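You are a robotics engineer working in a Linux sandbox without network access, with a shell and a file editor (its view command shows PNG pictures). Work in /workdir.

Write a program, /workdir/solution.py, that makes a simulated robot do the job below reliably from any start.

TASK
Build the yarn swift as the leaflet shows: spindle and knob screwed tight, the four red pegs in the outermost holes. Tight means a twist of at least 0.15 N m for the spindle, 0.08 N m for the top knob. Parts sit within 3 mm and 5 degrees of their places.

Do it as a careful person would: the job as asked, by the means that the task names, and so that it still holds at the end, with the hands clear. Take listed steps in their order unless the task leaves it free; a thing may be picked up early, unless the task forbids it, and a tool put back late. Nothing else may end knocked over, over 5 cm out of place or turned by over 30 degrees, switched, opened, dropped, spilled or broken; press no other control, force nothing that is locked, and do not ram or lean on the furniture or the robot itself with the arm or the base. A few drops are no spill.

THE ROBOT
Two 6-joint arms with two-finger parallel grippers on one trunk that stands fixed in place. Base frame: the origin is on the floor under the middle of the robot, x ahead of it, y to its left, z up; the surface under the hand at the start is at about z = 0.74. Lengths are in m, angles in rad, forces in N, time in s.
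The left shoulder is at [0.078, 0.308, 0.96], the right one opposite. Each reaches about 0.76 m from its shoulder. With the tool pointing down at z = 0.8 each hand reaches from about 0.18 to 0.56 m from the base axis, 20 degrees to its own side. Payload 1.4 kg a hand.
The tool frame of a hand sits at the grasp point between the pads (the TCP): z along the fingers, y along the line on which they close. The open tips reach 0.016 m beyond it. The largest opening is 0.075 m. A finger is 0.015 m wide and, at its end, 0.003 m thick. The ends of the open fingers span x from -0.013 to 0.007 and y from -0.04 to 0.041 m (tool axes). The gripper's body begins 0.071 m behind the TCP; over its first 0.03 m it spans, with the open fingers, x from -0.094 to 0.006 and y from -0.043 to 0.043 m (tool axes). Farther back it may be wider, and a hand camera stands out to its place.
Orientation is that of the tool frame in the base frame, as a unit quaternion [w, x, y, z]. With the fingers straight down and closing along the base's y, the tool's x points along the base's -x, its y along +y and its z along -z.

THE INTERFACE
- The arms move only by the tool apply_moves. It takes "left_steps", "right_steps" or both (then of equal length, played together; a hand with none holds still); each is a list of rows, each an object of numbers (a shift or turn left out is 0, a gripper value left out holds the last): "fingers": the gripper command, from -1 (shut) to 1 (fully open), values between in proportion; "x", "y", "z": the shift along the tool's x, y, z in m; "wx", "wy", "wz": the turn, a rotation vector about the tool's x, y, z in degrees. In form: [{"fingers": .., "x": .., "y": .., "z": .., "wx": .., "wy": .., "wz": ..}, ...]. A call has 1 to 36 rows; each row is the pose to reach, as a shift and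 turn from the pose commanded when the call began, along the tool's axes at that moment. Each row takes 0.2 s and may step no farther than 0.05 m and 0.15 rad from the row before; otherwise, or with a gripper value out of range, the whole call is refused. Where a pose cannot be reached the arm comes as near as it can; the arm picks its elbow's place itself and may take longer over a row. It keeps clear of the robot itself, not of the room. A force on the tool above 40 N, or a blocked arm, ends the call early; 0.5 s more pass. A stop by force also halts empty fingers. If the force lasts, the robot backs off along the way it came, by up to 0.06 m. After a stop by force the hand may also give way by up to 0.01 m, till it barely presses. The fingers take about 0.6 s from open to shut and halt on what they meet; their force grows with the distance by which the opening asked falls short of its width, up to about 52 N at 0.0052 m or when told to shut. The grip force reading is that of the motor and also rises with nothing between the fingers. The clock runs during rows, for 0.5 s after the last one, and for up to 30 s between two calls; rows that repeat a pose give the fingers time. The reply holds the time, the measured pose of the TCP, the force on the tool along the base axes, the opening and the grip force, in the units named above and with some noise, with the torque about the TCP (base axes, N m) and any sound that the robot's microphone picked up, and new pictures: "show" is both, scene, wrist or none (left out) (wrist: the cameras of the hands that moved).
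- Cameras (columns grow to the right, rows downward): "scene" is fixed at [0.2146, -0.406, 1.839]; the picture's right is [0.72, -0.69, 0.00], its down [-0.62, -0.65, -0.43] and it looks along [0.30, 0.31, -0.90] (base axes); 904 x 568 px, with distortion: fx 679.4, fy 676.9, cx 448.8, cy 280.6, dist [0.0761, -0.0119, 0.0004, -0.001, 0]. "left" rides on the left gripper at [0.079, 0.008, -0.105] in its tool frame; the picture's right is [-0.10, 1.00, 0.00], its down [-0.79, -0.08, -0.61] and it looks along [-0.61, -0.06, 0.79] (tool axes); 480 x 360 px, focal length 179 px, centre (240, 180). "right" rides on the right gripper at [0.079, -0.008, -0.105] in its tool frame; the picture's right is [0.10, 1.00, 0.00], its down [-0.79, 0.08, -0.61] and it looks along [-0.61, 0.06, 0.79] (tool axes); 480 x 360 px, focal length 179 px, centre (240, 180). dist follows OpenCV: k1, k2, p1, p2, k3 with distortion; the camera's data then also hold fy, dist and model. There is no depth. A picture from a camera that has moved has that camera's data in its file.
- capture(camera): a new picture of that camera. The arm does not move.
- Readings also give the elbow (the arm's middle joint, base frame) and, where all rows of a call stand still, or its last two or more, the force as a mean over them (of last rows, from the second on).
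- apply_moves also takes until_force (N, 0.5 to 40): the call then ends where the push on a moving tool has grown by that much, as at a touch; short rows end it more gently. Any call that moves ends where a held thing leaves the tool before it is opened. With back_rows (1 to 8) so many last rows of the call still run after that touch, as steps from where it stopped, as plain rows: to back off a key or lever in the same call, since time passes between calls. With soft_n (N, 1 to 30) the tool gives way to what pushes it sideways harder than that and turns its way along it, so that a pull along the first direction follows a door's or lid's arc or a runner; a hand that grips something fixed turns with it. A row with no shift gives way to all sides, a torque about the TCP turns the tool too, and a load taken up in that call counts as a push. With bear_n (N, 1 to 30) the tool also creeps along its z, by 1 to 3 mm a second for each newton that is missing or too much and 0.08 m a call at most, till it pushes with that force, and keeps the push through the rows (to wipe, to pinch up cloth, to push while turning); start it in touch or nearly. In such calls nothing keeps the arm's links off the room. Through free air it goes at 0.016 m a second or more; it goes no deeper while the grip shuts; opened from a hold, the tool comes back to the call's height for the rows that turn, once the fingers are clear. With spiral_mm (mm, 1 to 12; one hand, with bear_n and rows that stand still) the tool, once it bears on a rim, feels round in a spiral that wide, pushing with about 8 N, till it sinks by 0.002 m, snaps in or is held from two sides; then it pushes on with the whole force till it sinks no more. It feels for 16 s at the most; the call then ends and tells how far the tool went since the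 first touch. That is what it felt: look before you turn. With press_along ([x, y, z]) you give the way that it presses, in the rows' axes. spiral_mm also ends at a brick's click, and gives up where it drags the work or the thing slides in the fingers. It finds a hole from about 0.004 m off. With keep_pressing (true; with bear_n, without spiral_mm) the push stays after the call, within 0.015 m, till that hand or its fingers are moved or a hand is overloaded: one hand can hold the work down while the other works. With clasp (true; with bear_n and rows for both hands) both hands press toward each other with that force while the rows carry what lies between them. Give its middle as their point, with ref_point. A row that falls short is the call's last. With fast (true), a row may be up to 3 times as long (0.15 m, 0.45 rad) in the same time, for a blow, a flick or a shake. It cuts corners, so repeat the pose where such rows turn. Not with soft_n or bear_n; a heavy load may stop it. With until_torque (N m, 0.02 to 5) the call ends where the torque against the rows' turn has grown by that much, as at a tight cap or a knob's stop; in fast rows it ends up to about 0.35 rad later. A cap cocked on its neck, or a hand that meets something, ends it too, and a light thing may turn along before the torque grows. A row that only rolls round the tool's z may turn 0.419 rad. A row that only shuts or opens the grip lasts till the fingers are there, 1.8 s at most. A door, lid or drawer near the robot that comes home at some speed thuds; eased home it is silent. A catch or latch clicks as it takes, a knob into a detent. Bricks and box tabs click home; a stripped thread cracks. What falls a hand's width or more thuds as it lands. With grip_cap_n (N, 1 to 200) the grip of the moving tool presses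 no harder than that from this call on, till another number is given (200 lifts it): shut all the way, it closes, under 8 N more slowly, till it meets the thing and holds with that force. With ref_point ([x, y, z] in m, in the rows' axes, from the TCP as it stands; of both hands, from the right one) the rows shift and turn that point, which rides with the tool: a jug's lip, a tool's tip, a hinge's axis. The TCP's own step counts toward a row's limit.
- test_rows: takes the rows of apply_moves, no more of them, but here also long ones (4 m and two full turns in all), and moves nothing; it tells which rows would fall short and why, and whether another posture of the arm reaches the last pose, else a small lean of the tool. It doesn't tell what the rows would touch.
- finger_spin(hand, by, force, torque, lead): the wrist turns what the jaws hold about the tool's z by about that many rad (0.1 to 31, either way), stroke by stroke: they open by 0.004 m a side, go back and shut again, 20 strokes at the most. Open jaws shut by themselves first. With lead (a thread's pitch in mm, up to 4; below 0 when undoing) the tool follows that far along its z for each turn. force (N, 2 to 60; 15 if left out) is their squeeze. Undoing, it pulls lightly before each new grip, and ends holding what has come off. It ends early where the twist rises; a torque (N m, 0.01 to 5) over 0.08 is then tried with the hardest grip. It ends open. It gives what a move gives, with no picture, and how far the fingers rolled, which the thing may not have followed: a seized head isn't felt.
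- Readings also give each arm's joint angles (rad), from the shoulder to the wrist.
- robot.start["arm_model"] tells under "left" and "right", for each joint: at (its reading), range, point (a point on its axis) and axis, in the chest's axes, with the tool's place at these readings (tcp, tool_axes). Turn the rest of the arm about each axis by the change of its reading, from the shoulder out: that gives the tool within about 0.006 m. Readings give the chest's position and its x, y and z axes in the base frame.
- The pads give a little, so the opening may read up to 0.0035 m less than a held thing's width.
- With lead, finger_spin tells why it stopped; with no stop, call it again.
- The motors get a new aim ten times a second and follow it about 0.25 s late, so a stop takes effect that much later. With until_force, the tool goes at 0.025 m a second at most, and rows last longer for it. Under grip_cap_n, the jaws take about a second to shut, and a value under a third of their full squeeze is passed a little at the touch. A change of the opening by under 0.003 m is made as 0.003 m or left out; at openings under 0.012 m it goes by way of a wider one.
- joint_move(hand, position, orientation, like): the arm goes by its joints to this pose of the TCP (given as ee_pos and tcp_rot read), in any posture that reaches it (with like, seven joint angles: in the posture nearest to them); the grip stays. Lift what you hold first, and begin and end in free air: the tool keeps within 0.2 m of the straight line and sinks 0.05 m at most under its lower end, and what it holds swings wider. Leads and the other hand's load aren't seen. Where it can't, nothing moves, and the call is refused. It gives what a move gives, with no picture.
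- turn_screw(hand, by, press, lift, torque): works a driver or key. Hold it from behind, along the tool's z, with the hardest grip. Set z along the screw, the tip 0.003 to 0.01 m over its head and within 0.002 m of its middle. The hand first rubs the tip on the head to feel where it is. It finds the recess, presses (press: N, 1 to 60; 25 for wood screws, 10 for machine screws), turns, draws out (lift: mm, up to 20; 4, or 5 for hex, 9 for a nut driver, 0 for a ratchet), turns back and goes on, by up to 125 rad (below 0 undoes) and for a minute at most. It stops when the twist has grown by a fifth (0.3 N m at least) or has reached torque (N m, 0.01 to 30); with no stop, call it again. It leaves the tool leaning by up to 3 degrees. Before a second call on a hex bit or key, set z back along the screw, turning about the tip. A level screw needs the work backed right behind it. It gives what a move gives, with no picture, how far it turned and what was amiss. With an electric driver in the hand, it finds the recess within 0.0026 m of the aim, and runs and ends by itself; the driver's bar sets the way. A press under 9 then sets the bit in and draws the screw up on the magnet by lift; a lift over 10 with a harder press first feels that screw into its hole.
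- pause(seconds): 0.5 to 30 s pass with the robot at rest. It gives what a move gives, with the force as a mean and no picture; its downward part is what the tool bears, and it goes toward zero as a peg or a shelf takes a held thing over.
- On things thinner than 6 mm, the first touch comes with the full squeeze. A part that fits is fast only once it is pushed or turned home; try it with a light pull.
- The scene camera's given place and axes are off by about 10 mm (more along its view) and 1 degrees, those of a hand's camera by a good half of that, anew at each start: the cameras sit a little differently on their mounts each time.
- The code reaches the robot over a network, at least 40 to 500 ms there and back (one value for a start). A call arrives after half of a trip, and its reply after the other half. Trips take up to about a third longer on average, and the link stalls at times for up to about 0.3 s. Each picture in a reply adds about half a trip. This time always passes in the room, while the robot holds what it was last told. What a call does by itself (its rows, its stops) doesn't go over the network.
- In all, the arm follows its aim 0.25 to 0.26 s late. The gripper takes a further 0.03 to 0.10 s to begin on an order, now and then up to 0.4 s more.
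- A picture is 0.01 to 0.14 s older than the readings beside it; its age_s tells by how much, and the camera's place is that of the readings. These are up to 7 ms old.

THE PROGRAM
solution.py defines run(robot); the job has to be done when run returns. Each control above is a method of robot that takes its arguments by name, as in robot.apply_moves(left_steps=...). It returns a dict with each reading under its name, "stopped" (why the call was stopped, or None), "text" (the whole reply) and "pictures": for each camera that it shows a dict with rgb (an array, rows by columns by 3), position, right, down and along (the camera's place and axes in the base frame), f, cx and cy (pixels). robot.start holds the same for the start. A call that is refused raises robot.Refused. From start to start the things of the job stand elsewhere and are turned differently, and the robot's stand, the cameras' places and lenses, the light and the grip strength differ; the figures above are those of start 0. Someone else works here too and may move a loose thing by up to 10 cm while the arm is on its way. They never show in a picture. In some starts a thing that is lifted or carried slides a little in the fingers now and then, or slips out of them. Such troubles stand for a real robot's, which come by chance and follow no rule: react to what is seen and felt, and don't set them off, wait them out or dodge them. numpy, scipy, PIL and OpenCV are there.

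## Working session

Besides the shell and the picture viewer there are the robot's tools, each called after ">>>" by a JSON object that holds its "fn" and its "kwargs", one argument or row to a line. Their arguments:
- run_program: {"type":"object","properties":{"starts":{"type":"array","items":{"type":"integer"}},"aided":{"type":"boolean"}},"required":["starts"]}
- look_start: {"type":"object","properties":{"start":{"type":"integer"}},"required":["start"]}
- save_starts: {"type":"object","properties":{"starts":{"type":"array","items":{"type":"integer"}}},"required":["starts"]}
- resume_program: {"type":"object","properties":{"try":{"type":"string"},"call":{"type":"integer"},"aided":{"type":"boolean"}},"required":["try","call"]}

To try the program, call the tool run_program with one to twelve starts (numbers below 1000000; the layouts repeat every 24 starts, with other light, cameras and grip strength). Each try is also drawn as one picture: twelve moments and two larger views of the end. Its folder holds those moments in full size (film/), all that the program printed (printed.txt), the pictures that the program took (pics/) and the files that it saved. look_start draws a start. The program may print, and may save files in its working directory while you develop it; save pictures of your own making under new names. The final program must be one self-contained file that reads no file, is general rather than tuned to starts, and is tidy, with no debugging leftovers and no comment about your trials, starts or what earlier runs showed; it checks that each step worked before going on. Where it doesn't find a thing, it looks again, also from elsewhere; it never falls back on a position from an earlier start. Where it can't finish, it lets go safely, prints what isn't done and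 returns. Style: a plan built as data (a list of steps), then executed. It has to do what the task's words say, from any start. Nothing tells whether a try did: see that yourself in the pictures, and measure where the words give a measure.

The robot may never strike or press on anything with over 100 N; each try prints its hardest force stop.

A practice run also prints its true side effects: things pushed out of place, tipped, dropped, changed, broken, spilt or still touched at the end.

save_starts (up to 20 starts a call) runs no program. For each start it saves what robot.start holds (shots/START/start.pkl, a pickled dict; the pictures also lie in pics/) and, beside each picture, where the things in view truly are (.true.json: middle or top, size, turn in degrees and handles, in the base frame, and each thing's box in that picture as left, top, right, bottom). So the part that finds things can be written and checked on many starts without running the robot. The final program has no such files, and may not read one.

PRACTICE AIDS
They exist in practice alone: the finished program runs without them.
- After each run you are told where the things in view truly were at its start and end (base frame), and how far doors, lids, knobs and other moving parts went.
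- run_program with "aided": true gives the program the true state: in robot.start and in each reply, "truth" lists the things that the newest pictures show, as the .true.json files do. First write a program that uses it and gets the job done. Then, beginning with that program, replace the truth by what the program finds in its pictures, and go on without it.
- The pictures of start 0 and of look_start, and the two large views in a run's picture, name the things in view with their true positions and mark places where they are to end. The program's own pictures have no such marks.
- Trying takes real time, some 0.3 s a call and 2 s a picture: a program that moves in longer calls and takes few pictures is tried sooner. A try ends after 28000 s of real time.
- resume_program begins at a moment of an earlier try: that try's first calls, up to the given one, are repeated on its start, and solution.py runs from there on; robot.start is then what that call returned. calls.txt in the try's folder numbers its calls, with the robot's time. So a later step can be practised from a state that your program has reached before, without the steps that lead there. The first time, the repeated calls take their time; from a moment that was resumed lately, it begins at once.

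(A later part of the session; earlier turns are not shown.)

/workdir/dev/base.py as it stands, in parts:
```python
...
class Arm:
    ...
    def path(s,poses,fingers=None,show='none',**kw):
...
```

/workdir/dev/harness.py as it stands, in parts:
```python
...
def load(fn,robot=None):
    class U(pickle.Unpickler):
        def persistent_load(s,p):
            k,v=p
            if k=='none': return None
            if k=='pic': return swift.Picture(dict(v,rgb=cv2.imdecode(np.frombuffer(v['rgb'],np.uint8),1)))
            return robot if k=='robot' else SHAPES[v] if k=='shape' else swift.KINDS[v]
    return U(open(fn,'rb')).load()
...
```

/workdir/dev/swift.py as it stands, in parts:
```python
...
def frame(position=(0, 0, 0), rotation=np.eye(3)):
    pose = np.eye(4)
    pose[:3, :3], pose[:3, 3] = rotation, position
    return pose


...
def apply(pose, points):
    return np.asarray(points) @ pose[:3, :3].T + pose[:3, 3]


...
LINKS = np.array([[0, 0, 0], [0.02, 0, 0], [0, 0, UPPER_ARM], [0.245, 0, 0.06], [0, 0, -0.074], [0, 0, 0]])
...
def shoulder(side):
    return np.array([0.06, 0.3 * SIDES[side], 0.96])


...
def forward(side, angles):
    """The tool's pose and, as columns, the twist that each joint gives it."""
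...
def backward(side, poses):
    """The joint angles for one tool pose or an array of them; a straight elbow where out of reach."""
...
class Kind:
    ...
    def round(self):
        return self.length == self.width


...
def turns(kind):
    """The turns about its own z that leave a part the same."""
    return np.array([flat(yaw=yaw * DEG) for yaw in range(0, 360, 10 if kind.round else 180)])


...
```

```bash
cd /workdir && cat src/a_geometry.py && python3 - <<'E'
import pickle,numpy as np
np.set_printoptions(precision=3,suppress=True,linewidth=200)
L=pickle.load(open('runs/043_start63/log.pkl','rb'))
for n,name,kw,r in L:
    if n in (381,382,383,387,388):
        print(n,name,{k:(len(v) if isinstance(v,list) else v) for k,v in kw.items()})
        print(r['text'][:1500])
E
```

```text
"""Builds the yarn swift of the leaflet with two arms, guided by the cameras on the hands.

One Kalman filter holds the poses of all parts and the errors of the arms and their cameras. It is
corrected by matching the edges of simple solids to each picture. The steps in PLAN use it to grasp,
carry, fit and screw the parts, and each step checks its result before the next one begins.
"""
from contextlib import suppress
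from dataclasses import dataclass, replace
from functools import cached_property
from itertools import product

import cv2
import numpy as np
from scipy.spatial.transform import Rotation

MM = 1e-3
DEG = np.pi / 180
UP = np.array([0.0, 0.0, 1.0])


class Trouble(Exception):
    """A step did not work out."""


class Lost(Trouble):
    """A part is not where it was thought to be."""

    def __init__(self, part):
        super().__init__(f"the {part.name} is not where it was")
        self.part = part


# ---------------------------------------------------------------------------------------------
# Frames
# ---------------------------------------------------------------------------------------------

def rx(angle):
    c, s = np.cos(angle), np.sin(angle)
    return np.array([[1, 0, 0], [0, c, -s], [0, s, c]])


def ry(angle):
    c, s = np.cos(angle), np.sin(angle)
    return np.array([[c, 0, s], [0, 1, 0], [-s, 0, c]])


def rz(angle):
    c, s = np.cos(angle), np.sin(angle)
    return np.array([[c, -s, 0], [s, c, 0], [0, 0, 1]])


def frame(position=(0, 0, 0), rotation=np.eye(3)):
    pose = np.eye(4)
    pose[:3, :3], pose[:3, 3] = rotation, position
    return pose


def flat(x=0.0, y=0.0, z=0.0, yaw=0.0):
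    return frame((x, y, z), rz(yaw))


def inv(pose):
    return frame(-pose[:3, 3] @ pose[:3, :3], pose[:3, :3].T)


def apply(pose, points):
    return np.asarray(points) @ pose[:3, :3].T + pose[:3, 3]


def nudge(step):
    """The pose that a shift and a rotation vector stand for."""
    return frame(step[:3], cv2.Rodrigues(np.array(step[3:], float))[0])


def twist(pose):
    """The shift and the rotation vector of a pose."""
    return np.r_[pose[:3, 3], Rotation.from_matrix(pose[:3, :3]).as_rotvec()]


def adjoint(pose):
    """Takes a small twist in a frame's own axes to the axes of its parent."""
    result = np.zeros((6, 6))
    result[:3, :3] = result[3:, 3:] = pose[:3, :3]
    result[:3, 3:] = np.cross(pose[:3, 3], pose[:3, :3].T).T
    return result


def unit(vectors):
    return vectors / np.maximum(np.linalg.norm(vectors, axis=-1, keepdims=True), 1e-12)


def wrap(angle, period=2 * np.pi):
    return (angle + period / 2) % period - period / 2


def yaw_of(pose):
    return np.arctan2(pose[1, 0], pose[0, 0])


def tilt_of(pose):
    return np.arccos(np.clip(pose[2, 2], -1, 1))


def spread(x, y, z, about_x, about_y, about_z):
    """Standard deviations of a pose, given in mm and degrees."""
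    return np.array([x * MM, y * MM, z * MM, about_x * DEG, about_y * DEG, about_z * DEG])


def doubt(*sigmas):
    """The covariance of a pose with these standard deviations."""
    return np.diag(spread(*sigmas) ** 2)


# ---------------------------------------------------------------------------------------------
# Arm kinematics
# ---------------------------------------------------------------------------------------------

SIDES = {"left": 1, "right": -1}
DOWN = np.diag([-1.0, 1.0, -1.0])
LOWEST = np.array([-2.5, -1.53, 0.5, -1.53, -1.5, -2.05])
HIGHEST = np.array([2.5, 2.05, 3.05, 1.535, 1.5, 2.05])
UPPER_ARM, FOREARM, ELBOW_BEND = 0.264, np.hypot(0.245, 0.06), np.arctan2(0.06, 0.245)
LINKS = np.array([[0, 0, 0], [0.02, 0, 0], [0, 0, UPPER_ARM], [0.245, 0, 0.06], [0, 0, -0.074], [0, 0, 0]])
WRIST_TO_TOOL = np.array([-0.044, 0, -0.1663])


def shoulder(side):
    return np.array([0.06, 0.3 * SIDES[side], 0.96])


def pointing(yaw, lean):
    """The tool's axes with the fingers down, tilted by lean toward the heading yaw."""
    return rz(yaw) @ ry(-lean) @ DOWN


def forward(side, angles):
    """The tool's pose and, as columns, the twist that each joint gives it."""
    point, axes, screws = shoulder(side), np.eye(3), np.zeros((6, 6))
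    turns = angles - np.array([0, 0, 1, 1, 0, 0]) * np.pi / 2
    for joint, about in enumerate((2, 1, 1, 1, 0, 2)):
        point = point + axes @ LINKS[joint]
        screws[:3, joint], screws[3:, joint] = point, axes[:, about]
        axes = axes @ (rx, ry, rz)[about](turns[joint])
    screws[:3] = np.cross(screws[:3].T, screws[3:].T).T
    return frame(point + axes @ WRIST_TO_TOOL, axes @ DOWN), screws


def backward(side, poses):
    """The joint angles for one tool pose or an array of them; a straight elbow where out of reach."""
    axes = poses[..., :3, :3] @ DOWN
    x, y, z = np.moveaxis(poses[..., :3, 3] - axes @ WRIST_TO_TOOL - shoulder(side), -1, 0)
    heading = np.arctan2(y, x)
    c, s = np.cos(heading)[..., None], np.sin(heading)[..., None]
    ahead, across = c * axes[..., 0, :] + s * axes[..., 1, :], c * axes[..., 1, :] - s * axes[..., 0, :]
    pitch = np.arctan2(ahead[..., 2], axes[..., 2, 2])
    out = np.hypot(x, y) - LINKS[1, 0] - LINKS[4, 2] * np.sin(pitch)
    up = z - LINKS[4, 2] * np.cos(pitch)
    bend = np.arccos(np.clip((out ** 2 + up ** 2 - UPPER_ARM ** 2 - FOREARM ** 2) / (2 * UPPER_ARM * FOREARM), -1, 1))
    lift = np.arctan2(out, up) - np.arctan2(FOREARM * np.sin(bend), UPPER_ARM + FOREARM * np.cos(bend))
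    elbow = bend + ELBOW_BEND
    return np.stack([heading, lift, elbow, pitch + np.pi - lift - elbow,
                     -np.arcsin(across[..., 2]), np.arctan2(across[..., 0], across[..., 1])], -1)


def slack(angles):
    """How far the joint nearest to its limit is from it. A nearly straight elbow soon runs out of way."""
    return np.minimum((angles - LOWEST) * [1, 1, 0.2, 1, 1, 1], HIGHEST - angles).min(-1)


381 apply_moves {'left_steps': 25, 'show': 'wrist'}
time: 904.8
left_ee_pos: [0.2072, 0.1141, 0.9318]
left_tcp_rot: [0.03, 0.427, 0.903, -0.029]
left_force: [2.6, -2.4, 0.2]
left_wrist_torque: [0.02, 0.02, 0.0]
left_gripper_width: 0.0129
left_gripper_force: 53.7
left_joint angles: [0.881, -0.019, 0.0, 2.028, 1.056, 1.543, -0.002]
left_elbow: [0.0689, 0.289, 1.2239]
right_ee_pos: [0.2617, -0.4611, 0.9687]
right_tcp_rot: [0.049, 0.293, 0.955, -0.013]
right_force: [-1.1, 2.3, -0.9]
right_wrist_torque: [-0.03, 0.0, -0.01]
right_gripper_width: 0.0749
right_gripper_force: 0.0
right_joint angles: [-0.668, 0.021, 0.0, 1.836, 1.183, 1.56, -0.073]
right_elbow: [0.0799, -0.3162, 1.2239]
left joints allow a turn about the tool's z of: [2.094, -2.094]
chest position: [-0.0001, 0.0, 0.96]
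chest axes: [[1.0, 0.0, 0.0], [0.0, 1.0, 0.0], [0.0, 0.0, 1.0]]
382 apply_moves {'right_steps': 35, 'show': 'wrist'}
time: 909.9
left_ee_pos: [0.207, 0.1143, 0.9317]
left_tcp_rot: [0.03, 0.427, 0.903, -0.029]
left_force: [2.8, -1.7, 1.1]
left_wrist_torque: [0.0, 0.06, 0.02]
left_gripper_width: 0.0129
left_gripper_force: 53.9
left_joint angles: [0.881, -0.019, 0.0, 2.028, 1.056, 1.543, -0.002]
left_elbow: [0.0689, 0.289, 1.2239]
right_ee_pos: [0.298, -0.0918, 0.9603]
right_tcp_rot: [0.252, -0.104, 0.959, -0.076]
right_force: [1.6, 0.0, 1.6]
right_wrist_torque: [0.03, 0.13, 0.02]
right_gripper_width: 0.0749
right_gripper_force: 0.0
right_joint angles: [0.883, 0.045, 0.0, 1.878, 0.942, 2.033, 0.602]
right_elbow: [0.08, -0.2749, 1.2239]
right hand out of reach, approached as far as the arm can: row 21 (row 21: the arm would meet the other arm; short by 0.011 m and 0.017 rad)
right joints allow a turn about the tool's z of: [1.396, 0.0]
chest position: [-0.0001, 0.0, 0.96]
chest axes: [[1.0, 0.0, 0.0], [0.0, 1.0, 0.0], [0.0, 0.0, 1.0]]
383 joint_move {'hand': 'right', 'position': 3, 'orientation': 4}
time: 910.7
left_ee_pos: [0.207, 0.1143, 0.9317]
left_tcp_rot: [0.03, 0.427, 0.903, -0.029]
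left_force: [2.5, -1.8, 1.7]
left_wrist_torque: [0.02, -0.01, -0.01]
left_gripper_width: 0.0129
left_gripper_force: 54.0
left_joint angles: [0.881, -0.019, 0.0, 2.028, 1.056, 1.543, -0.002]
left_elbow: [0.0689, 0.289, 1.2239]
right_ee_pos: [0.2982, -0.0921, 0.9604]
right_tcp_rot: [0.252, -0.103, 0.959, -0.076]
right_force: [-0.2, -0.1, -0.6]
right_wrist_torque: [-0.01, 0.01, 0.0]
right_gripper_width: 0.0749
right_gripper_force: 0.0
right_joint angles: [0.881, 0.045, 0.0, 1.878, 0.942, 2.032, 0.602]
right_elbow: [0.08, -0.2749, 1.2239]
chest position: [-0.0001, 0.0, 0.96]
chest axes: [[1.0, 0.0, 0.0], [0.0, 1.0, 0.0], [0.0, 0.0, 1.0]]
387 apply_moves {'right_steps': 35, 'show': 'wrist'}
time: 923.6
left_ee_pos: [0.205, 0.1134, 0.9293]
left_tcp_rot: [0.022, 0.434, 0.9, -0.026]
left_force: [-1.4, 1.9, -0.5]
left_wrist_torque: [-0.05, 0.01, 0.03]
left_gripper_width: 0.0129
left_gripper_force: 54.2
left_joint angles: [0.892, -0.005, 0.0, 2.025, 1.061, 1.543, -0.005]
left_elbow: [0.0721, 0.2851, 1.2238]
right_ee_pos: [0.3015, -0.095, 0.9589]
right_tcp_rot: [0.25, -0.103, 0.96, -0.077]
right_force: [0.0, -1.2, 1.4]
right_wrist_torque: [-0.01, 0.04, 0.04]
right_gripper_width: 0.0749
right_gripper_force: 0.0
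right_joint angles: [0.867, 0.047, 0.0, 1.883, 0.93, 2.028, 0.586]
right_elbow: [0.081, -0.275, 1.2239]
right hand out of reach, approached as far as the arm can: row 21 (row 21: the arm would meet the other arm; short by 0.015 m and 0.035 rad)
right joints allow a turn about the tool's z of: [1.396, 0.0]
chest position: [-0.0001, 0.0, 0.96]
chest axes: [[1.0, 0.0, 0.0], [0.0, 1.0, 0.0], [0.0, 0.0, 1.0]]
388 joint_move {'hand': 'right', 'position': 3, 'orientation': 4}
time: 924.4
left_ee_pos: [0.205, 0.1134, 0.9293]
left_tcp_rot: [0.022, 0.434, 0.9, -0.026]
left_force: [-1.3, 2.2, -0.9]
left_wrist_torque: [0.01, -0.01, -0.01]
left_gripper_width: 0.0129
left_gripper_force: 53.7
left_joint angles: [0.892, -0.005, 0.0, 2.025, 1.061, 1.543, -0.005]
left_elbow: [0.0721, 0.2851, 1.2238]
right_ee_pos: [0.3016, -0.0951, 0.959]
right_tcp_rot: [0.25, -0.103, 0.96, -0.077]
right_force: [0.7, -0.1, -0.2]
right_wrist_torque: [-0.01, 0.02, 0.02]
right_gripper_width: 0.0749
right_gripper_force: 0.1
right_joint angles: [0.866, 0.047, 0.0, 1.883, 0.93, 2.026, 0.586]
right_elbow: [0.081, -0.275, 1.2239]
chest position: [-0.0001, 0.0, 0.96]
chest axes: [[1.0, 0.0, 0.0], [0.0, 1.0, 0.0], [0.0, 0.0, 1.0]]
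```

```bash
cd /workdir && ls runs/043_start63/film runs/043_start63/pics | head -30; python3 - <<'E'
import pickle,numpy as np,sys,glob,re
sys.path.insert(0,'dev')
import swift as S
np.set_printoptions(precision=3,suppress=True,linewidth=200)
from scipy.spatial.transform import Rotation
def ang(r,side):
    w,*xyz=r[f'{side}_tcp_rot'];return S.backward(side,S.frame(r[f'{side}_ee_pos'],Rotation.from_quat([*xyz,w]).as_matrix()))
def chain(side,angles):
    point,axes=S.shoulder(side),np.eye(3);turns=angles-np.array([0,0,1,1,0,0])*np.pi/2;P=[]
    for j,about in enumerate((2,1,1,1,0,2)):
        point=point+axes@S.LINKS[j];P.append(point);axes=axes@(S.rx,S.ry,S.rz)[about](turns[j])
    T=S.forward(side,angles)[0]
    return np.array(P[1:5]+[S.apply(T,(-0.044,0,-.07)),T[:3,3],S.apply(T,(0.079,0,-.105))])
def dense(P): return np.vstack([np.linspace(a,b,12) for a,b in zip(P[:-2],P[1:-1])]+[P[-1:]])
out=[]
for d in sorted(glob.glob('runs/04[0-3]_start*')):
    try: L=pickle.load(open(d+'/log.pkl','rb'))
    except Exception: continue
    for n,name,kw,r in L:
        if name=='capture' or 'left_ee_pos' not in r: continue
        A,B=(dense(chain(s,ang(r,s))) for s in('left','right'))
        D=np.linalg.norm(A[:,None]-B[None],axis=-1);i,j=np.unravel_index(D.argmin(),D.shape)
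        if D.min()<.24 and 'right_steps' in kw or 'meet' in r['text']: out.append((round(D.min(),3),d[5:],n,i,j,'MEET' if 'meet the other' in r['text'] else ''))
for o in sorted(out)[:40]: print(o)
E
```

```text
runs/043_start63/film:
00_0s.png
01_42s.png
02_75s.png
03_125s.png
04_160s.png
05_251s.png
06_318s.png
07_441s.png
08_548s.png
09_753s.png
10_885s.png
11_1007s.png

runs/043_start63/pics:
000_left.json
000_left.png
000_right.json
000_right.png
000_scene.json
000_scene.png
002_right.json
002_right.png
004_right.json
004_right.png
005_right.json
005_right.png
007_right.json
007_right.png
011_left.json
(np.float64(0.112), '040_start9', 503, np.int64(53), np.int64(59), '')
(np.float64(0.115), '042_start29', 514, np.int64(59), np.int64(59), '')
(np.float64(0.116), '042_start29', 503, np.int64(57), np.int64(59), '')
(np.float64(0.116), '043_start49', 366, np.int64(54), np.int64(59), '')
(np.float64(0.121), '042_start24', 53, np.int64(55), np.int64(59), '')
(np.float64(0.121), '042_start40', 534, np.int64(59), np.int64(56), '')
(np.float64(0.121), '042_start40', 546, np.int64(59), np.int64(59), '')
(np.float64(0.121), '042_start40', 547, np.int64(59), np.int64(59), '')
(np.float64(0.121), '042_start40', 560, np.int64(59), np.int64(56), '')
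(np.float64(0.121), '042_start40', 567, np.int64(59), np.int64(59), '')
(np.float64(0.122), '042_start40', 536, np.int64(59), np.int64(55), '')
(np.float64(0.122), '042_start40', 538, np.int64(59), np.int64(55), '')
(np.float64(0.122), '042_start40', 540, np.int64(59), np.int64(55), '')
(np.float64(0.122), '042_start40', 559, np.int64(59), np.int64(56), '')
(np.float64(0.122), '042_start40', 561, np.int64(59), np.int64(56), '')
(np.float64(0.122), '043_start71', 357, np.int64(55), np.int64(59), '')
(np.float64(0.123), '042_start40', 533, np.int64(59), np.int64(56), '')
(np.float64(0.123), '042_start40', 535, np.int64(59), np.int64(56), '')
(np.float64(0.123), '042_start40', 537, np.int64(59), np.int64(56), '')
(np.float64(0.123), '042_start40', 539, np.int64(59), np.int64(56), '')
(np.float64(0.123), '042_start40', 562, np.int64(59), np.int64(53), '')
(np.float64(0.123), '042_start40', 564, np.int64(59), np.int64(54), '')
(np.float64(0.123), '042_start40', 565, np.int64(59), np.int64(54), '')
(np.float64(0.123), '042_start40', 566, np.int64(59), np.int64(54), '')
(np.float64(0.124), '042_start45', 461, np.int64(59), np.int64(55), '')
(np.float64(0.124), '042_start45', 463, np.int64(59), np.int64(53), '')
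(np.float64(0.125), '042_start40', 541, np.int64(59), np.int64(53), '')
(np.float64(0.125), '042_start40', 542, np.int64(59), np.int64(52), '')
(np.float64(0.125), '042_start40', 543, np.int64(59), np.int64(53), '')
(np.float64(0.125), '042_start40', 544, np.int64(59), np.int64(53), '')
(np.float64(0.125), '042_start40', 545, np.int64(59), np.int64(53), '')
(np.float64(0.125), '042_start40', 563, np.int64(59), np.int64(52), '')
(np.float64(0.125), '042_start45', 460, np.int64(59), np.int64(55), '')
(np.float64(0.125), '042_start45', 462, np.int64(59), np.int64(55), '')
(np.float64(0.125), '042_start45', 464, np.int64(59), np.int64(52), '')
(np.float64(0.125), '042_start45', 465, np.int64(59), np.int64(53), '')
(np.float64(0.125), '042_start45', 466, np.int64(59), np.int64(53), '')
(np.float64(0.125), '042_start45', 467, np.int64(59), np.int64(53), '')
(np.float64(0.125), '042_start45', 468, np.int64(59), np.int64(59), '')
(np.float64(0.125), '043_start58', 383, np.int64(54), np.int64(59), '')
```

View /workdir/runs/043_start63/film.png

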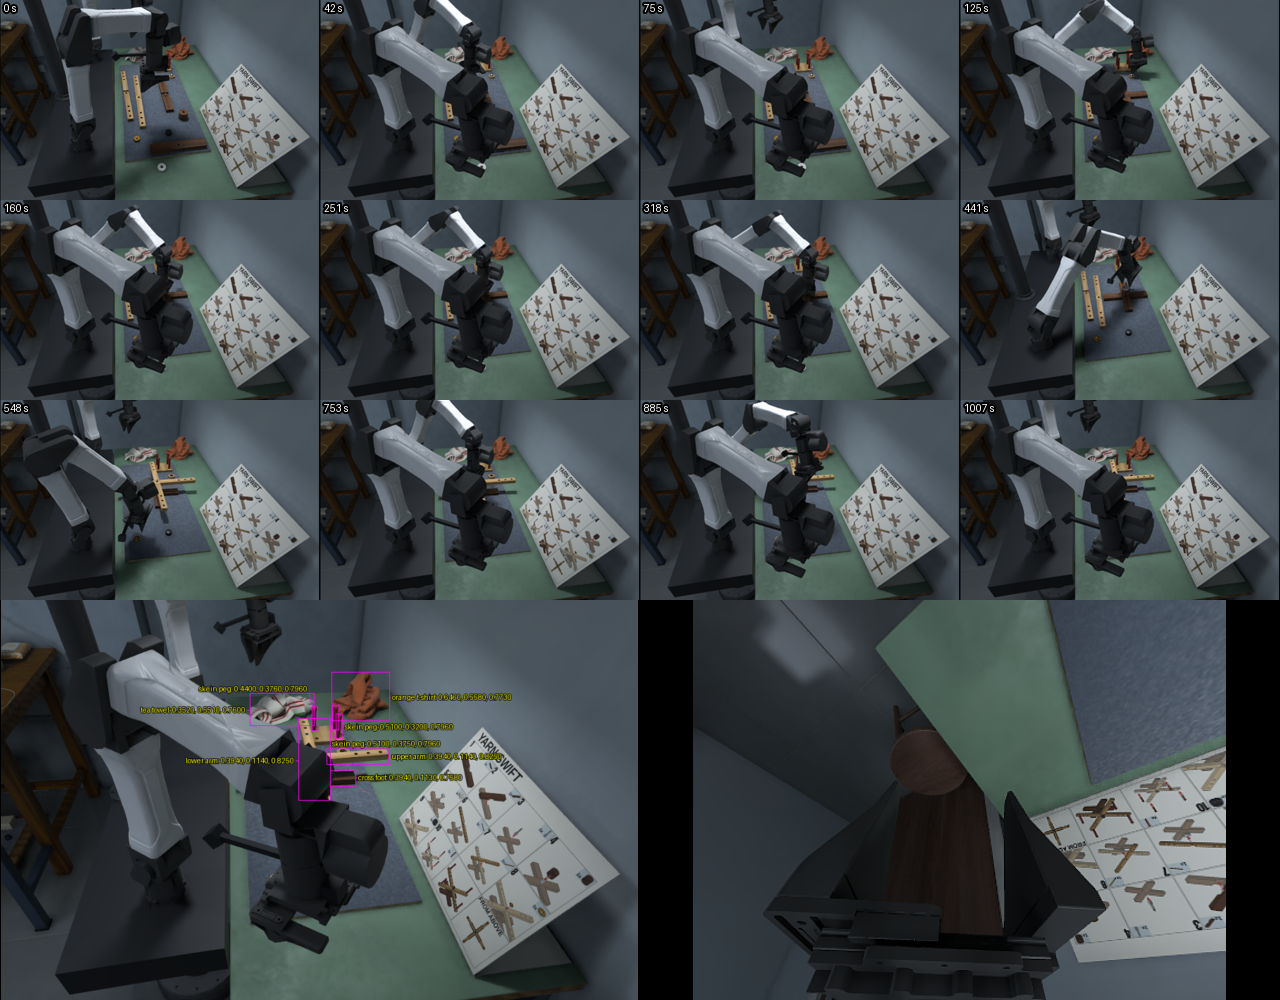

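```bash
cd /workdir && cat > dev/apart.py <<'E'
import pickle,numpy as np,sys,glob,re
sys.path.insert(0,'dev')
import swift as S
np.set_printoptions(precision=3,suppress=True,linewidth=200)
from scipy.spatial.transform import Rotation
def ang(r,side):
    w,*xyz=r[f'{side}_tcp_rot'];return S.backward(side,S.frame(r[f'{side}_ee_pos'],Rotation.from_quat([*xyz,w]).as_matrix()))
def chain(side,angles):
    point,axes=S.shoulder(side),np.eye(3);turns=angles-np.array([0,0,1,1,0,0])*np.pi/2;P=[]
    for j,about in enumerate((2,1,1,1,0,2)):
        point=point+axes@S.LINKS[j];P.append(point);axes=axes@(S.rx,S.ry,S.rz)[about](turns[j])
    T=S.forward(side,angles)[0]
    return dict(elbow=P[2],w1=P[3],w2=P[4],body=S.apply(T,(-0.044,0,-.08)),tcp=T[:3,3],cam=S.apply(T,(0.079,0,-.105)))
rows=[]
for d in sorted(glob.glob('runs/04[0-9]_start*')):
    try: L=pickle.load(open(d+'/log.pkl','rb'))
    except Exception: continue
    for n,name,kw,r in L:
        if name=='capture' or 'left_ee_pos' not in r: continue
        A,B=(chain(s,ang(r,s)) for s in('left','right'))
        D={(a,b):np.linalg.norm(A[a]-B[b]) for a in A for b in B}
        meet='meet the other' in r['text']
        if min(D.values())<.3: rows.append((d[5:],n,meet,D))
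keys=list(rows[0][3])
ok=np.array([[D[k] for k in keys] for _,_,m,D in rows if not m]);bad=np.array([[D[k] for k in keys] for _,_,m,D in rows if m])
print([ (d,n) for d,n,m,D in rows if m])
for i,k in enumerate(keys):
    if bad[:,i].min()<.27: print(k,'ok min %.3f'%ok[:,i].min(),'bad',bad[:,i])
E
python3 dev/apart.py; cat src/b_shapes.py
```

```text
[('043_start63', 382), ('043_start63', 387), ('043_start63', 406), ('043_start63', 411)]
('w1', 'w1') ok min 0.180 bad [0.181 0.18  0.183 0.18 ]
('w1', 'w2') ok min 0.170 bad [0.173 0.172 0.176 0.17 ]
('w1', 'body') ok min 0.160 bad [0.223 0.223 0.225 0.219]
('w1', 'cam') ok min 0.256 bad [0.26  0.257 0.262 0.256]
('w2', 'w1') ok min 0.199 bad [0.199 0.199 0.2   0.201]
('w2', 'w2') ok min 0.163 bad [0.162 0.163 0.164 0.163]
('w2', 'body') ok min 0.150 bad [0.187 0.188 0.189 0.185]
('w2', 'tcp') ok min 0.142 bad [0.242 0.242 0.244 0.239]
('w2', 'cam') ok min 0.217 bad [0.219 0.217 0.221 0.217]
('body', 'w1') ok min 0.171 bad [0.247 0.248 0.247 0.252]
('body', 'w2') ok min 0.149 bad [0.189 0.191 0.189 0.194]
('body', 'body') ok min 0.140 bad [0.176 0.179 0.177 0.18 ]
('body', 'tcp') ok min 0.116 bad [0.198 0.2   0.199 0.199]
('body', 'cam') ok min 0.159 bad [0.195 0.194 0.197 0.197]
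('tcp', 'w2') ok min 0.147 bad [0.267 0.271 0.268 0.274]
('tcp', 'body') ok min 0.128 bad [0.239 0.244 0.24  0.246]
('tcp', 'tcp') ok min 0.115 bad [0.227 0.232 0.228 0.233]
('tcp', 'cam') ok min 0.144 bad [0.232 0.234 0.233 0.238]
# ---------------------------------------------------------------------------------------------
# Shapes
# ---------------------------------------------------------------------------------------------

UNKNOWN, FELT, TABLE, PINE, WALNUT, RED, WHITE, BRASS, BLACK, STEEL, HOLE, GRIPPER = range(12)
# Brightness, warmth and greenness of each material against the felt, on a logarithmic scale.
COLOURS = np.array([[0, 0, 0], [0, 0, 0], [0.2, 0.13, 0.45], [0.45, 0.65, 0.18], [-0.1, 0.7, -0.05],
                    [-0.1, 1.05, -0.8], [0.85, 0.2, 0.05], [0.2, 1.25, 0.9], [-0.6, 0.1, 0],
                    [0, 0.1, 0], [-2, 0, 0], [-2, 0.05, 0]])
OUTER_HOLE, HOLE_PITCH = 0.19, 0.035


class Shape:
    """The convex solids and the sharp edges of a thing, given in mm in its own frame."""

    def __init__(self):
        self.lofts, self.cones, self.holes, self.lines, self.solids = [], [], [], [], []

    def line(self, *corners):
        for start, end in zip(corners, corners[1:]):
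            self.lines.append(self.dotted(np.array(start) * MM, np.array(end) * MM))
        return self

    @staticmethod
    def dotted(start, end):
        count = max(1, int(np.linalg.norm(end - start) / MM))
        step = (end - start) / count
        return start + np.outer(np.arange(count) + 0.5, step), np.tile(step, (count, 1))

    def circle(self, x, z, radius):
        count = 4 * max(8, int(1.5 * radius))
        for quarter in np.split((np.arange(count) + 0.5) * 2 * np.pi / count, 4):
            c, s = radius * np.cos(quarter), radius * np.sin(quarter)
            self.lines.append((np.c_[x + c, s, z + 0 * c] * MM, np.c_[-s, c, 0 * c] * 2 * np.pi / count * MM))
        return self

    def loft(self, low, high, material):
        """The solid between two level rectangles, each given as (x0, x1, y0, y1, z)."""
        low, high = np.array(low) * MM, np.array(high) * MM
        signs = np.array([-1, 1, -1, 1])
        slopes = (high[:4] - low[:4]) / (high[4] - low[4])
        normals = np.vstack([signs[:, None] * np.c_[[1, 1, 0, 0], [0, 0, 1, 1], -slopes], -UP, UP])
        limits = np.r_[signs * (low[:4] - slopes * low[4]), -low[4], high[4]]
        self.lofts.append((normals, limits, material))
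        self.solids.append(np.array([point for x0, x1, y0, y1, z in np.linspace(low, high, 4)
                                     for point in product(np.linspace(x0, x1, 2 + int((x1 - x0) / 0.02)),
                                                          np.linspace(y0, y1, 2 + int((y1 - y0) / 0.02)), [z])]))
        return self

    def box(self, x, y, z, material):
        return self.loft((*x, *y, z[0]), (*x, *y, z[1]), material)

    def outline(self, corners, y):
        """The edges of a prism with these (x, z) corners."""
        for (x0, z0), (x1, z1) in zip(corners, corners[1:] + corners[:1]):
            self.line((x1, y[0], z1), (x0, y[0], z0), (x0, y[1], z0), (x1, y[1], z1))
        return self

    def block(self, x, y, z, material):
        return self.box(x, y, z, material).outline([(x[0], z[0]), (x[1], z[0]), (x[1], z[1]), (x[0], z[1])], y)

    def lathe(self, profile, material):
        """A round solid about z with these (radius, z) corners."""
        for (r0, z0), (r1, z1) in zip(profile, profile[1:]):
            if z1 > z0:
                self.cones.append((np.array([z0, z1, r0, r1]) * MM, material))
                self.solids.append(np.array([(r * np.cos(angle), r * np.sin(angle), z) for r, z in ((r0, z0), (r1, z1))
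                                             for angle in np.arange(0, 360, 30) * DEG]) * MM)
        for radius, z in profile:
            self.circle(0, z, radius)
        return self

    def hole(self, x, z, radius):
        self.holes.append(np.array([x, z, radius]) * MM)
        return self.circle(x, z, radius)

    @cached_property
    def cloud(self):
        return np.vstack(self.solids)

    @cached_property
    def corners(self):
        return np.array(list(product(*zip(self.cloud.min(0) - MM, self.cloud.max(0) + MM))))

    def edges(self, eye):
        """Points on the edges as seen from eye, their steps along the edge and the edge's number."""
        lines = list(self.lines)
        for (z0, z1, r0, r1), _ in self.cones:
            sine = (r0 + (r1 - r0) * (eye[2] - z0) / (z1 - z0)) / max(np.hypot(eye[0], eye[1]), 1e-9)
            if abs(sine) < 1:
                for angle in np.arctan2(eye[1], eye[0]) + np.array([1, -1]) * np.arccos(sine):
                    out = np.array([np.cos(angle), np.sin(angle), 0])
                    lines.append(self.dotted(r0 * out + z0 * UP, r1 * out + z1 * UP))
        points, steps = zip(*lines)
        return np.vstack(points), np.vstack(steps), np.repeat(np.arange(len(lines)), [len(p) for p in points])

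    def cast(self, eye, rays):
        """The depth, material and normal of the first surface on each ray from eye."""
        depth, material, normal = np.full(len(rays), np.inf), np.zeros(len(rays), int), np.zeros(rays.shape)

        def record(reached, hit, stuff):
            hit &= (reached > 0) & (reached < depth)
            depth[hit], material[hit] = reached[hit], stuff
            return hit

        with np.errstate(all="ignore"):
            for normals, limits, stuff in self.lofts:
                rate = normals @ rays.T
                crossing = (limits - normals @ eye)[:, None] / rate
                entries = np.where(rate < 0, crossing, -np.inf)
                entry = entries.max(0)
                hit = record(entry, entry <= np.where(rate >= 0, crossing, np.inf).min(0), stuff)
                normal[hit] = unit(normals)[entries[:, hit].argmax(0)]
            for (z0, z1, r0, r1), stuff in self.cones:
                slope = (r1 - r0) / (z1 - z0)
                level = r0 + slope * (eye[2] - z0)
                a = rays[:, 0] ** 2 + rays[:, 1] ** 2 - (slope * rays[:, 2]) ** 2
                b = rays[:, :2] @ eye[:2] - level * slope * rays[:, 2]
                entry = (-b - np.sqrt(b * b - a * (eye[:2] @ eye[:2] - level ** 2))) / a
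                hit = record(entry, abs(eye[2] + entry * rays[:, 2] - (z0 + z1) / 2) <= (z1 - z0) / 2, stuff)
                outward = unit(eye[:2] + entry[hit, None] * rays[hit, :2])
                normal[hit] = unit(np.c_[outward, np.full(len(outward), -slope)])
                for z, radius, facing in ((z0, r0, -1), (z1, r1, 1)):
                    if (eye[2] - z) * facing > 0:
                        entry = (z - eye[2]) / rays[:, 2]
                        off = np.hypot(eye[0] + entry * rays[:, 0], eye[1] + entry * rays[:, 1])
                        normal[record(entry, off <= radius, stuff)] = facing * UP
            spots = eye + depth[:, None] * rays
            for x, z, radius in self.holes:
                material[(abs(spots[:, 2] - z) < 1e-5) & (np.hypot(spots[:, 0] - x, spots[:, 1]) < radius)] = HOLE
        return depth, material, normal


def lapped_bar(length, width, height, material, notch_up):
    """A bar along x with a half-lap notch that takes another of its kind."""
    end, notch, half, y = length / 2, width / 2 + 0.5, height / 2, (-width / 2, width / 2)
    whole, cut = (0, height) if notch_up else (height, 0)
    shape = Shape().box((-end, -notch), y, (0, height), material).box((notch, end), y, (0, height), material)
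    shape.box((-notch, notch), y, sorted((whole, half)), material)
    return shape.outline([(-end, whole), (end, whole), (end, cut), (notch, cut), (notch, half),
                          (-notch, half), (-notch, cut), (-end, cut)], y)


def long_arm(notch_up):
    shape = lapped_bar(420, 28.2, 18, PINE, notch_up).hole(0, 9 if notch_up else 18, 5.7)
    for x in (OUTER_HOLE - HOLE_PITCH * np.arange(3)) / MM:
        shape.hole(x, 18, 5).hole(-x, 18, 5)
    return shape


def finger(sign):
    """A finger in the tool's axes, with its gripping face at y = 0."""
    sections = [(-65, -94, 25), (-48.5, -70, 23.4), (-14, -27, 8.75), (1.5, -18.2, 5.2), (16, -5.3, 2.9)]
    rectangles = [(back, 6, *sorted((0, sign * thick)), z) for z, back, thick in sections]
    shape = Shape()
    for low, high in zip(rectangles, rectangles[1:]):
        shape.loft(low, high, GRIPPER)
    shape.line(*[(6, sign * thick, z) for z, _, thick in sections[1:]])
    return shape.line(*[(back, 0, z) for z, back, _ in sections[2:]])


FINGERS = {sign: finger(sign) for sign in (1, -1)}
PALM = Shape().box((-94, 7), (-45, 45), (-102, -56), GRIPPER).box((-80, -8), (-36, 36), (-200, -102), GRIPPER)
CAMERA = Shape().box((-16, 16), (-16, 16), (-32, -1), GRIPPER)
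BOARD_X, BOARD_Y, BOARD_THICKNESS = 0.18, 0.37, 0.008
BOARD = Shape().block((-180, 180), (-370, 370), (-8, 0), FELT)
TABLE_TOP = Shape().box((-215, 400), (-520, 620), (-30, -8), TABLE)
# The holders that are fixed to the board, with their places on it.
HOLDERS = {
    "peg block": (flat(0.095, 0.2975), Shape().block((-55, 55), (-47.5, 47.5), (0, 14), PINE)),
    "spindle holder": (flat(0.13, 0.19), Shape().lathe([(20, 0), (20, 11)], PINE)),
    "washer pin": (flat(-0.125, -0.27), Shape().lathe([(7, 0), (7, 9), (3.5, 9), (3.5, 17)], PINE)),
}
PEG_SEATS = [HOLDERS["peg block"][0] @ flat(x * MM, y * MM) for x in (-35, 35) for y in (-27.5, 27.5)]
# The room that is left to the leaflet behind the board and to the cloths beside it.
KEEP_OUT = Shape().box((-170, 120), (385, 650), (-8, 50), UNKNOWN)
for rise in range(0, 260, 30):
    KEEP_OUT.box((200 + rise / 2, 450), (-600, -35), (-8, rise + 15), UNKNOWN)
TRUNK = Shape().box((100, 150), (-560, 560), (740, 855), UNKNOWN)
PLAY = 0.014    # how much wider than a part the fingers open for it


@dataclass(frozen=True)
class Grip:
    """How the fingers hold an upright thing. Lengths are in mm, heights count from its underside."""
    girth: float            # how wide it is between the fingers
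    tips: float             # the height of the fingertips
    waist: float            # the height of the middle of the grip
    offsets: tuple = (0,)   # how far along it from its middle the grip may lie

    @property
    def opening(self):
        return self.girth * MM + PLAY

    def fits(self, opening):
        return -4 < opening / MM - self.girth < 2.5


@dataclass(frozen=True)
class Kind:
    """A sort of thing. Lengths are in mm."""
    shape: Shape
    material: int
    length: float           # its outline from above ...
    width: float
    level: float            # ... at the height where that shows best
    grip: Grip
    weight: float = 0       # in N

    @property
    def round(self):
        return self.length == self.width


FOOT = (WALNUT, 240, 40, 14, Grip(40, 3, 11, (-55, -38, 38, 55)), 1.3)
ARM = (PINE, 420, 28, 13, Grip(28, 2.5, 10, (-70, -50, -34, 34, 50, 70)), 1.1)
KINDS = {
    "studded foot": Kind(lapped_bar(240, 40, 20, WALNUT, True).lathe([(3, 10), (3, 31)], STEEL), *FOOT),
    "cross foot": Kind(lapped_bar(240, 40, 20, WALNUT, False).hole(0, 20, 3.6), *FOOT),
    "lower arm": Kind(long_arm(True), *ARM),
    "upper arm": Kind(long_arm(False), *ARM),
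    "collar": Kind(Shape().lathe([(22, 0), (22, 40)], WALNUT).hole(0, 40, 5.4), WALNUT, 44, 44, 22, Grip(44, 10, 24), 0.4),
    "ring": Kind(Shape().lathe([(17, 0), (17, 8)], WHITE).hole(0, 8, 5.4), WHITE, 34, 34, 8, Grip(34, 1, 5)),
    "washer": Kind(Shape().lathe([(13.4, 0), (13.4, 3)], BRASS), BRASS, 27, 27, 2, Grip(27, -0.5, 1.5)),
    "knob": Kind(Shape().lathe([(15, 0), (15, 11), (13.8, 15), (9, 18), (1, 19)], BLACK), BLACK, 30, 30, 9, Grip(30, 2, 8)),
    "spindle": Kind(Shape().lathe([(10, 0), (10, 19.7), (4.9, 25.5), (4.9, 70), (2.8, 70), (2.8, 80)], STEEL),
                    STEEL, 20, 20, 20, Grip(10, 34, 50), 0.8),
    "peg": Kind(Shape().lathe([(4.5, 0), (4.5, 20), (7, 23), (5.8, 79.5), (8, 87), (7.5, 93.5), (5.5, 96)], RED),
                RED, 15, 15, 90, Grip(13, 54, 70)),
}
```

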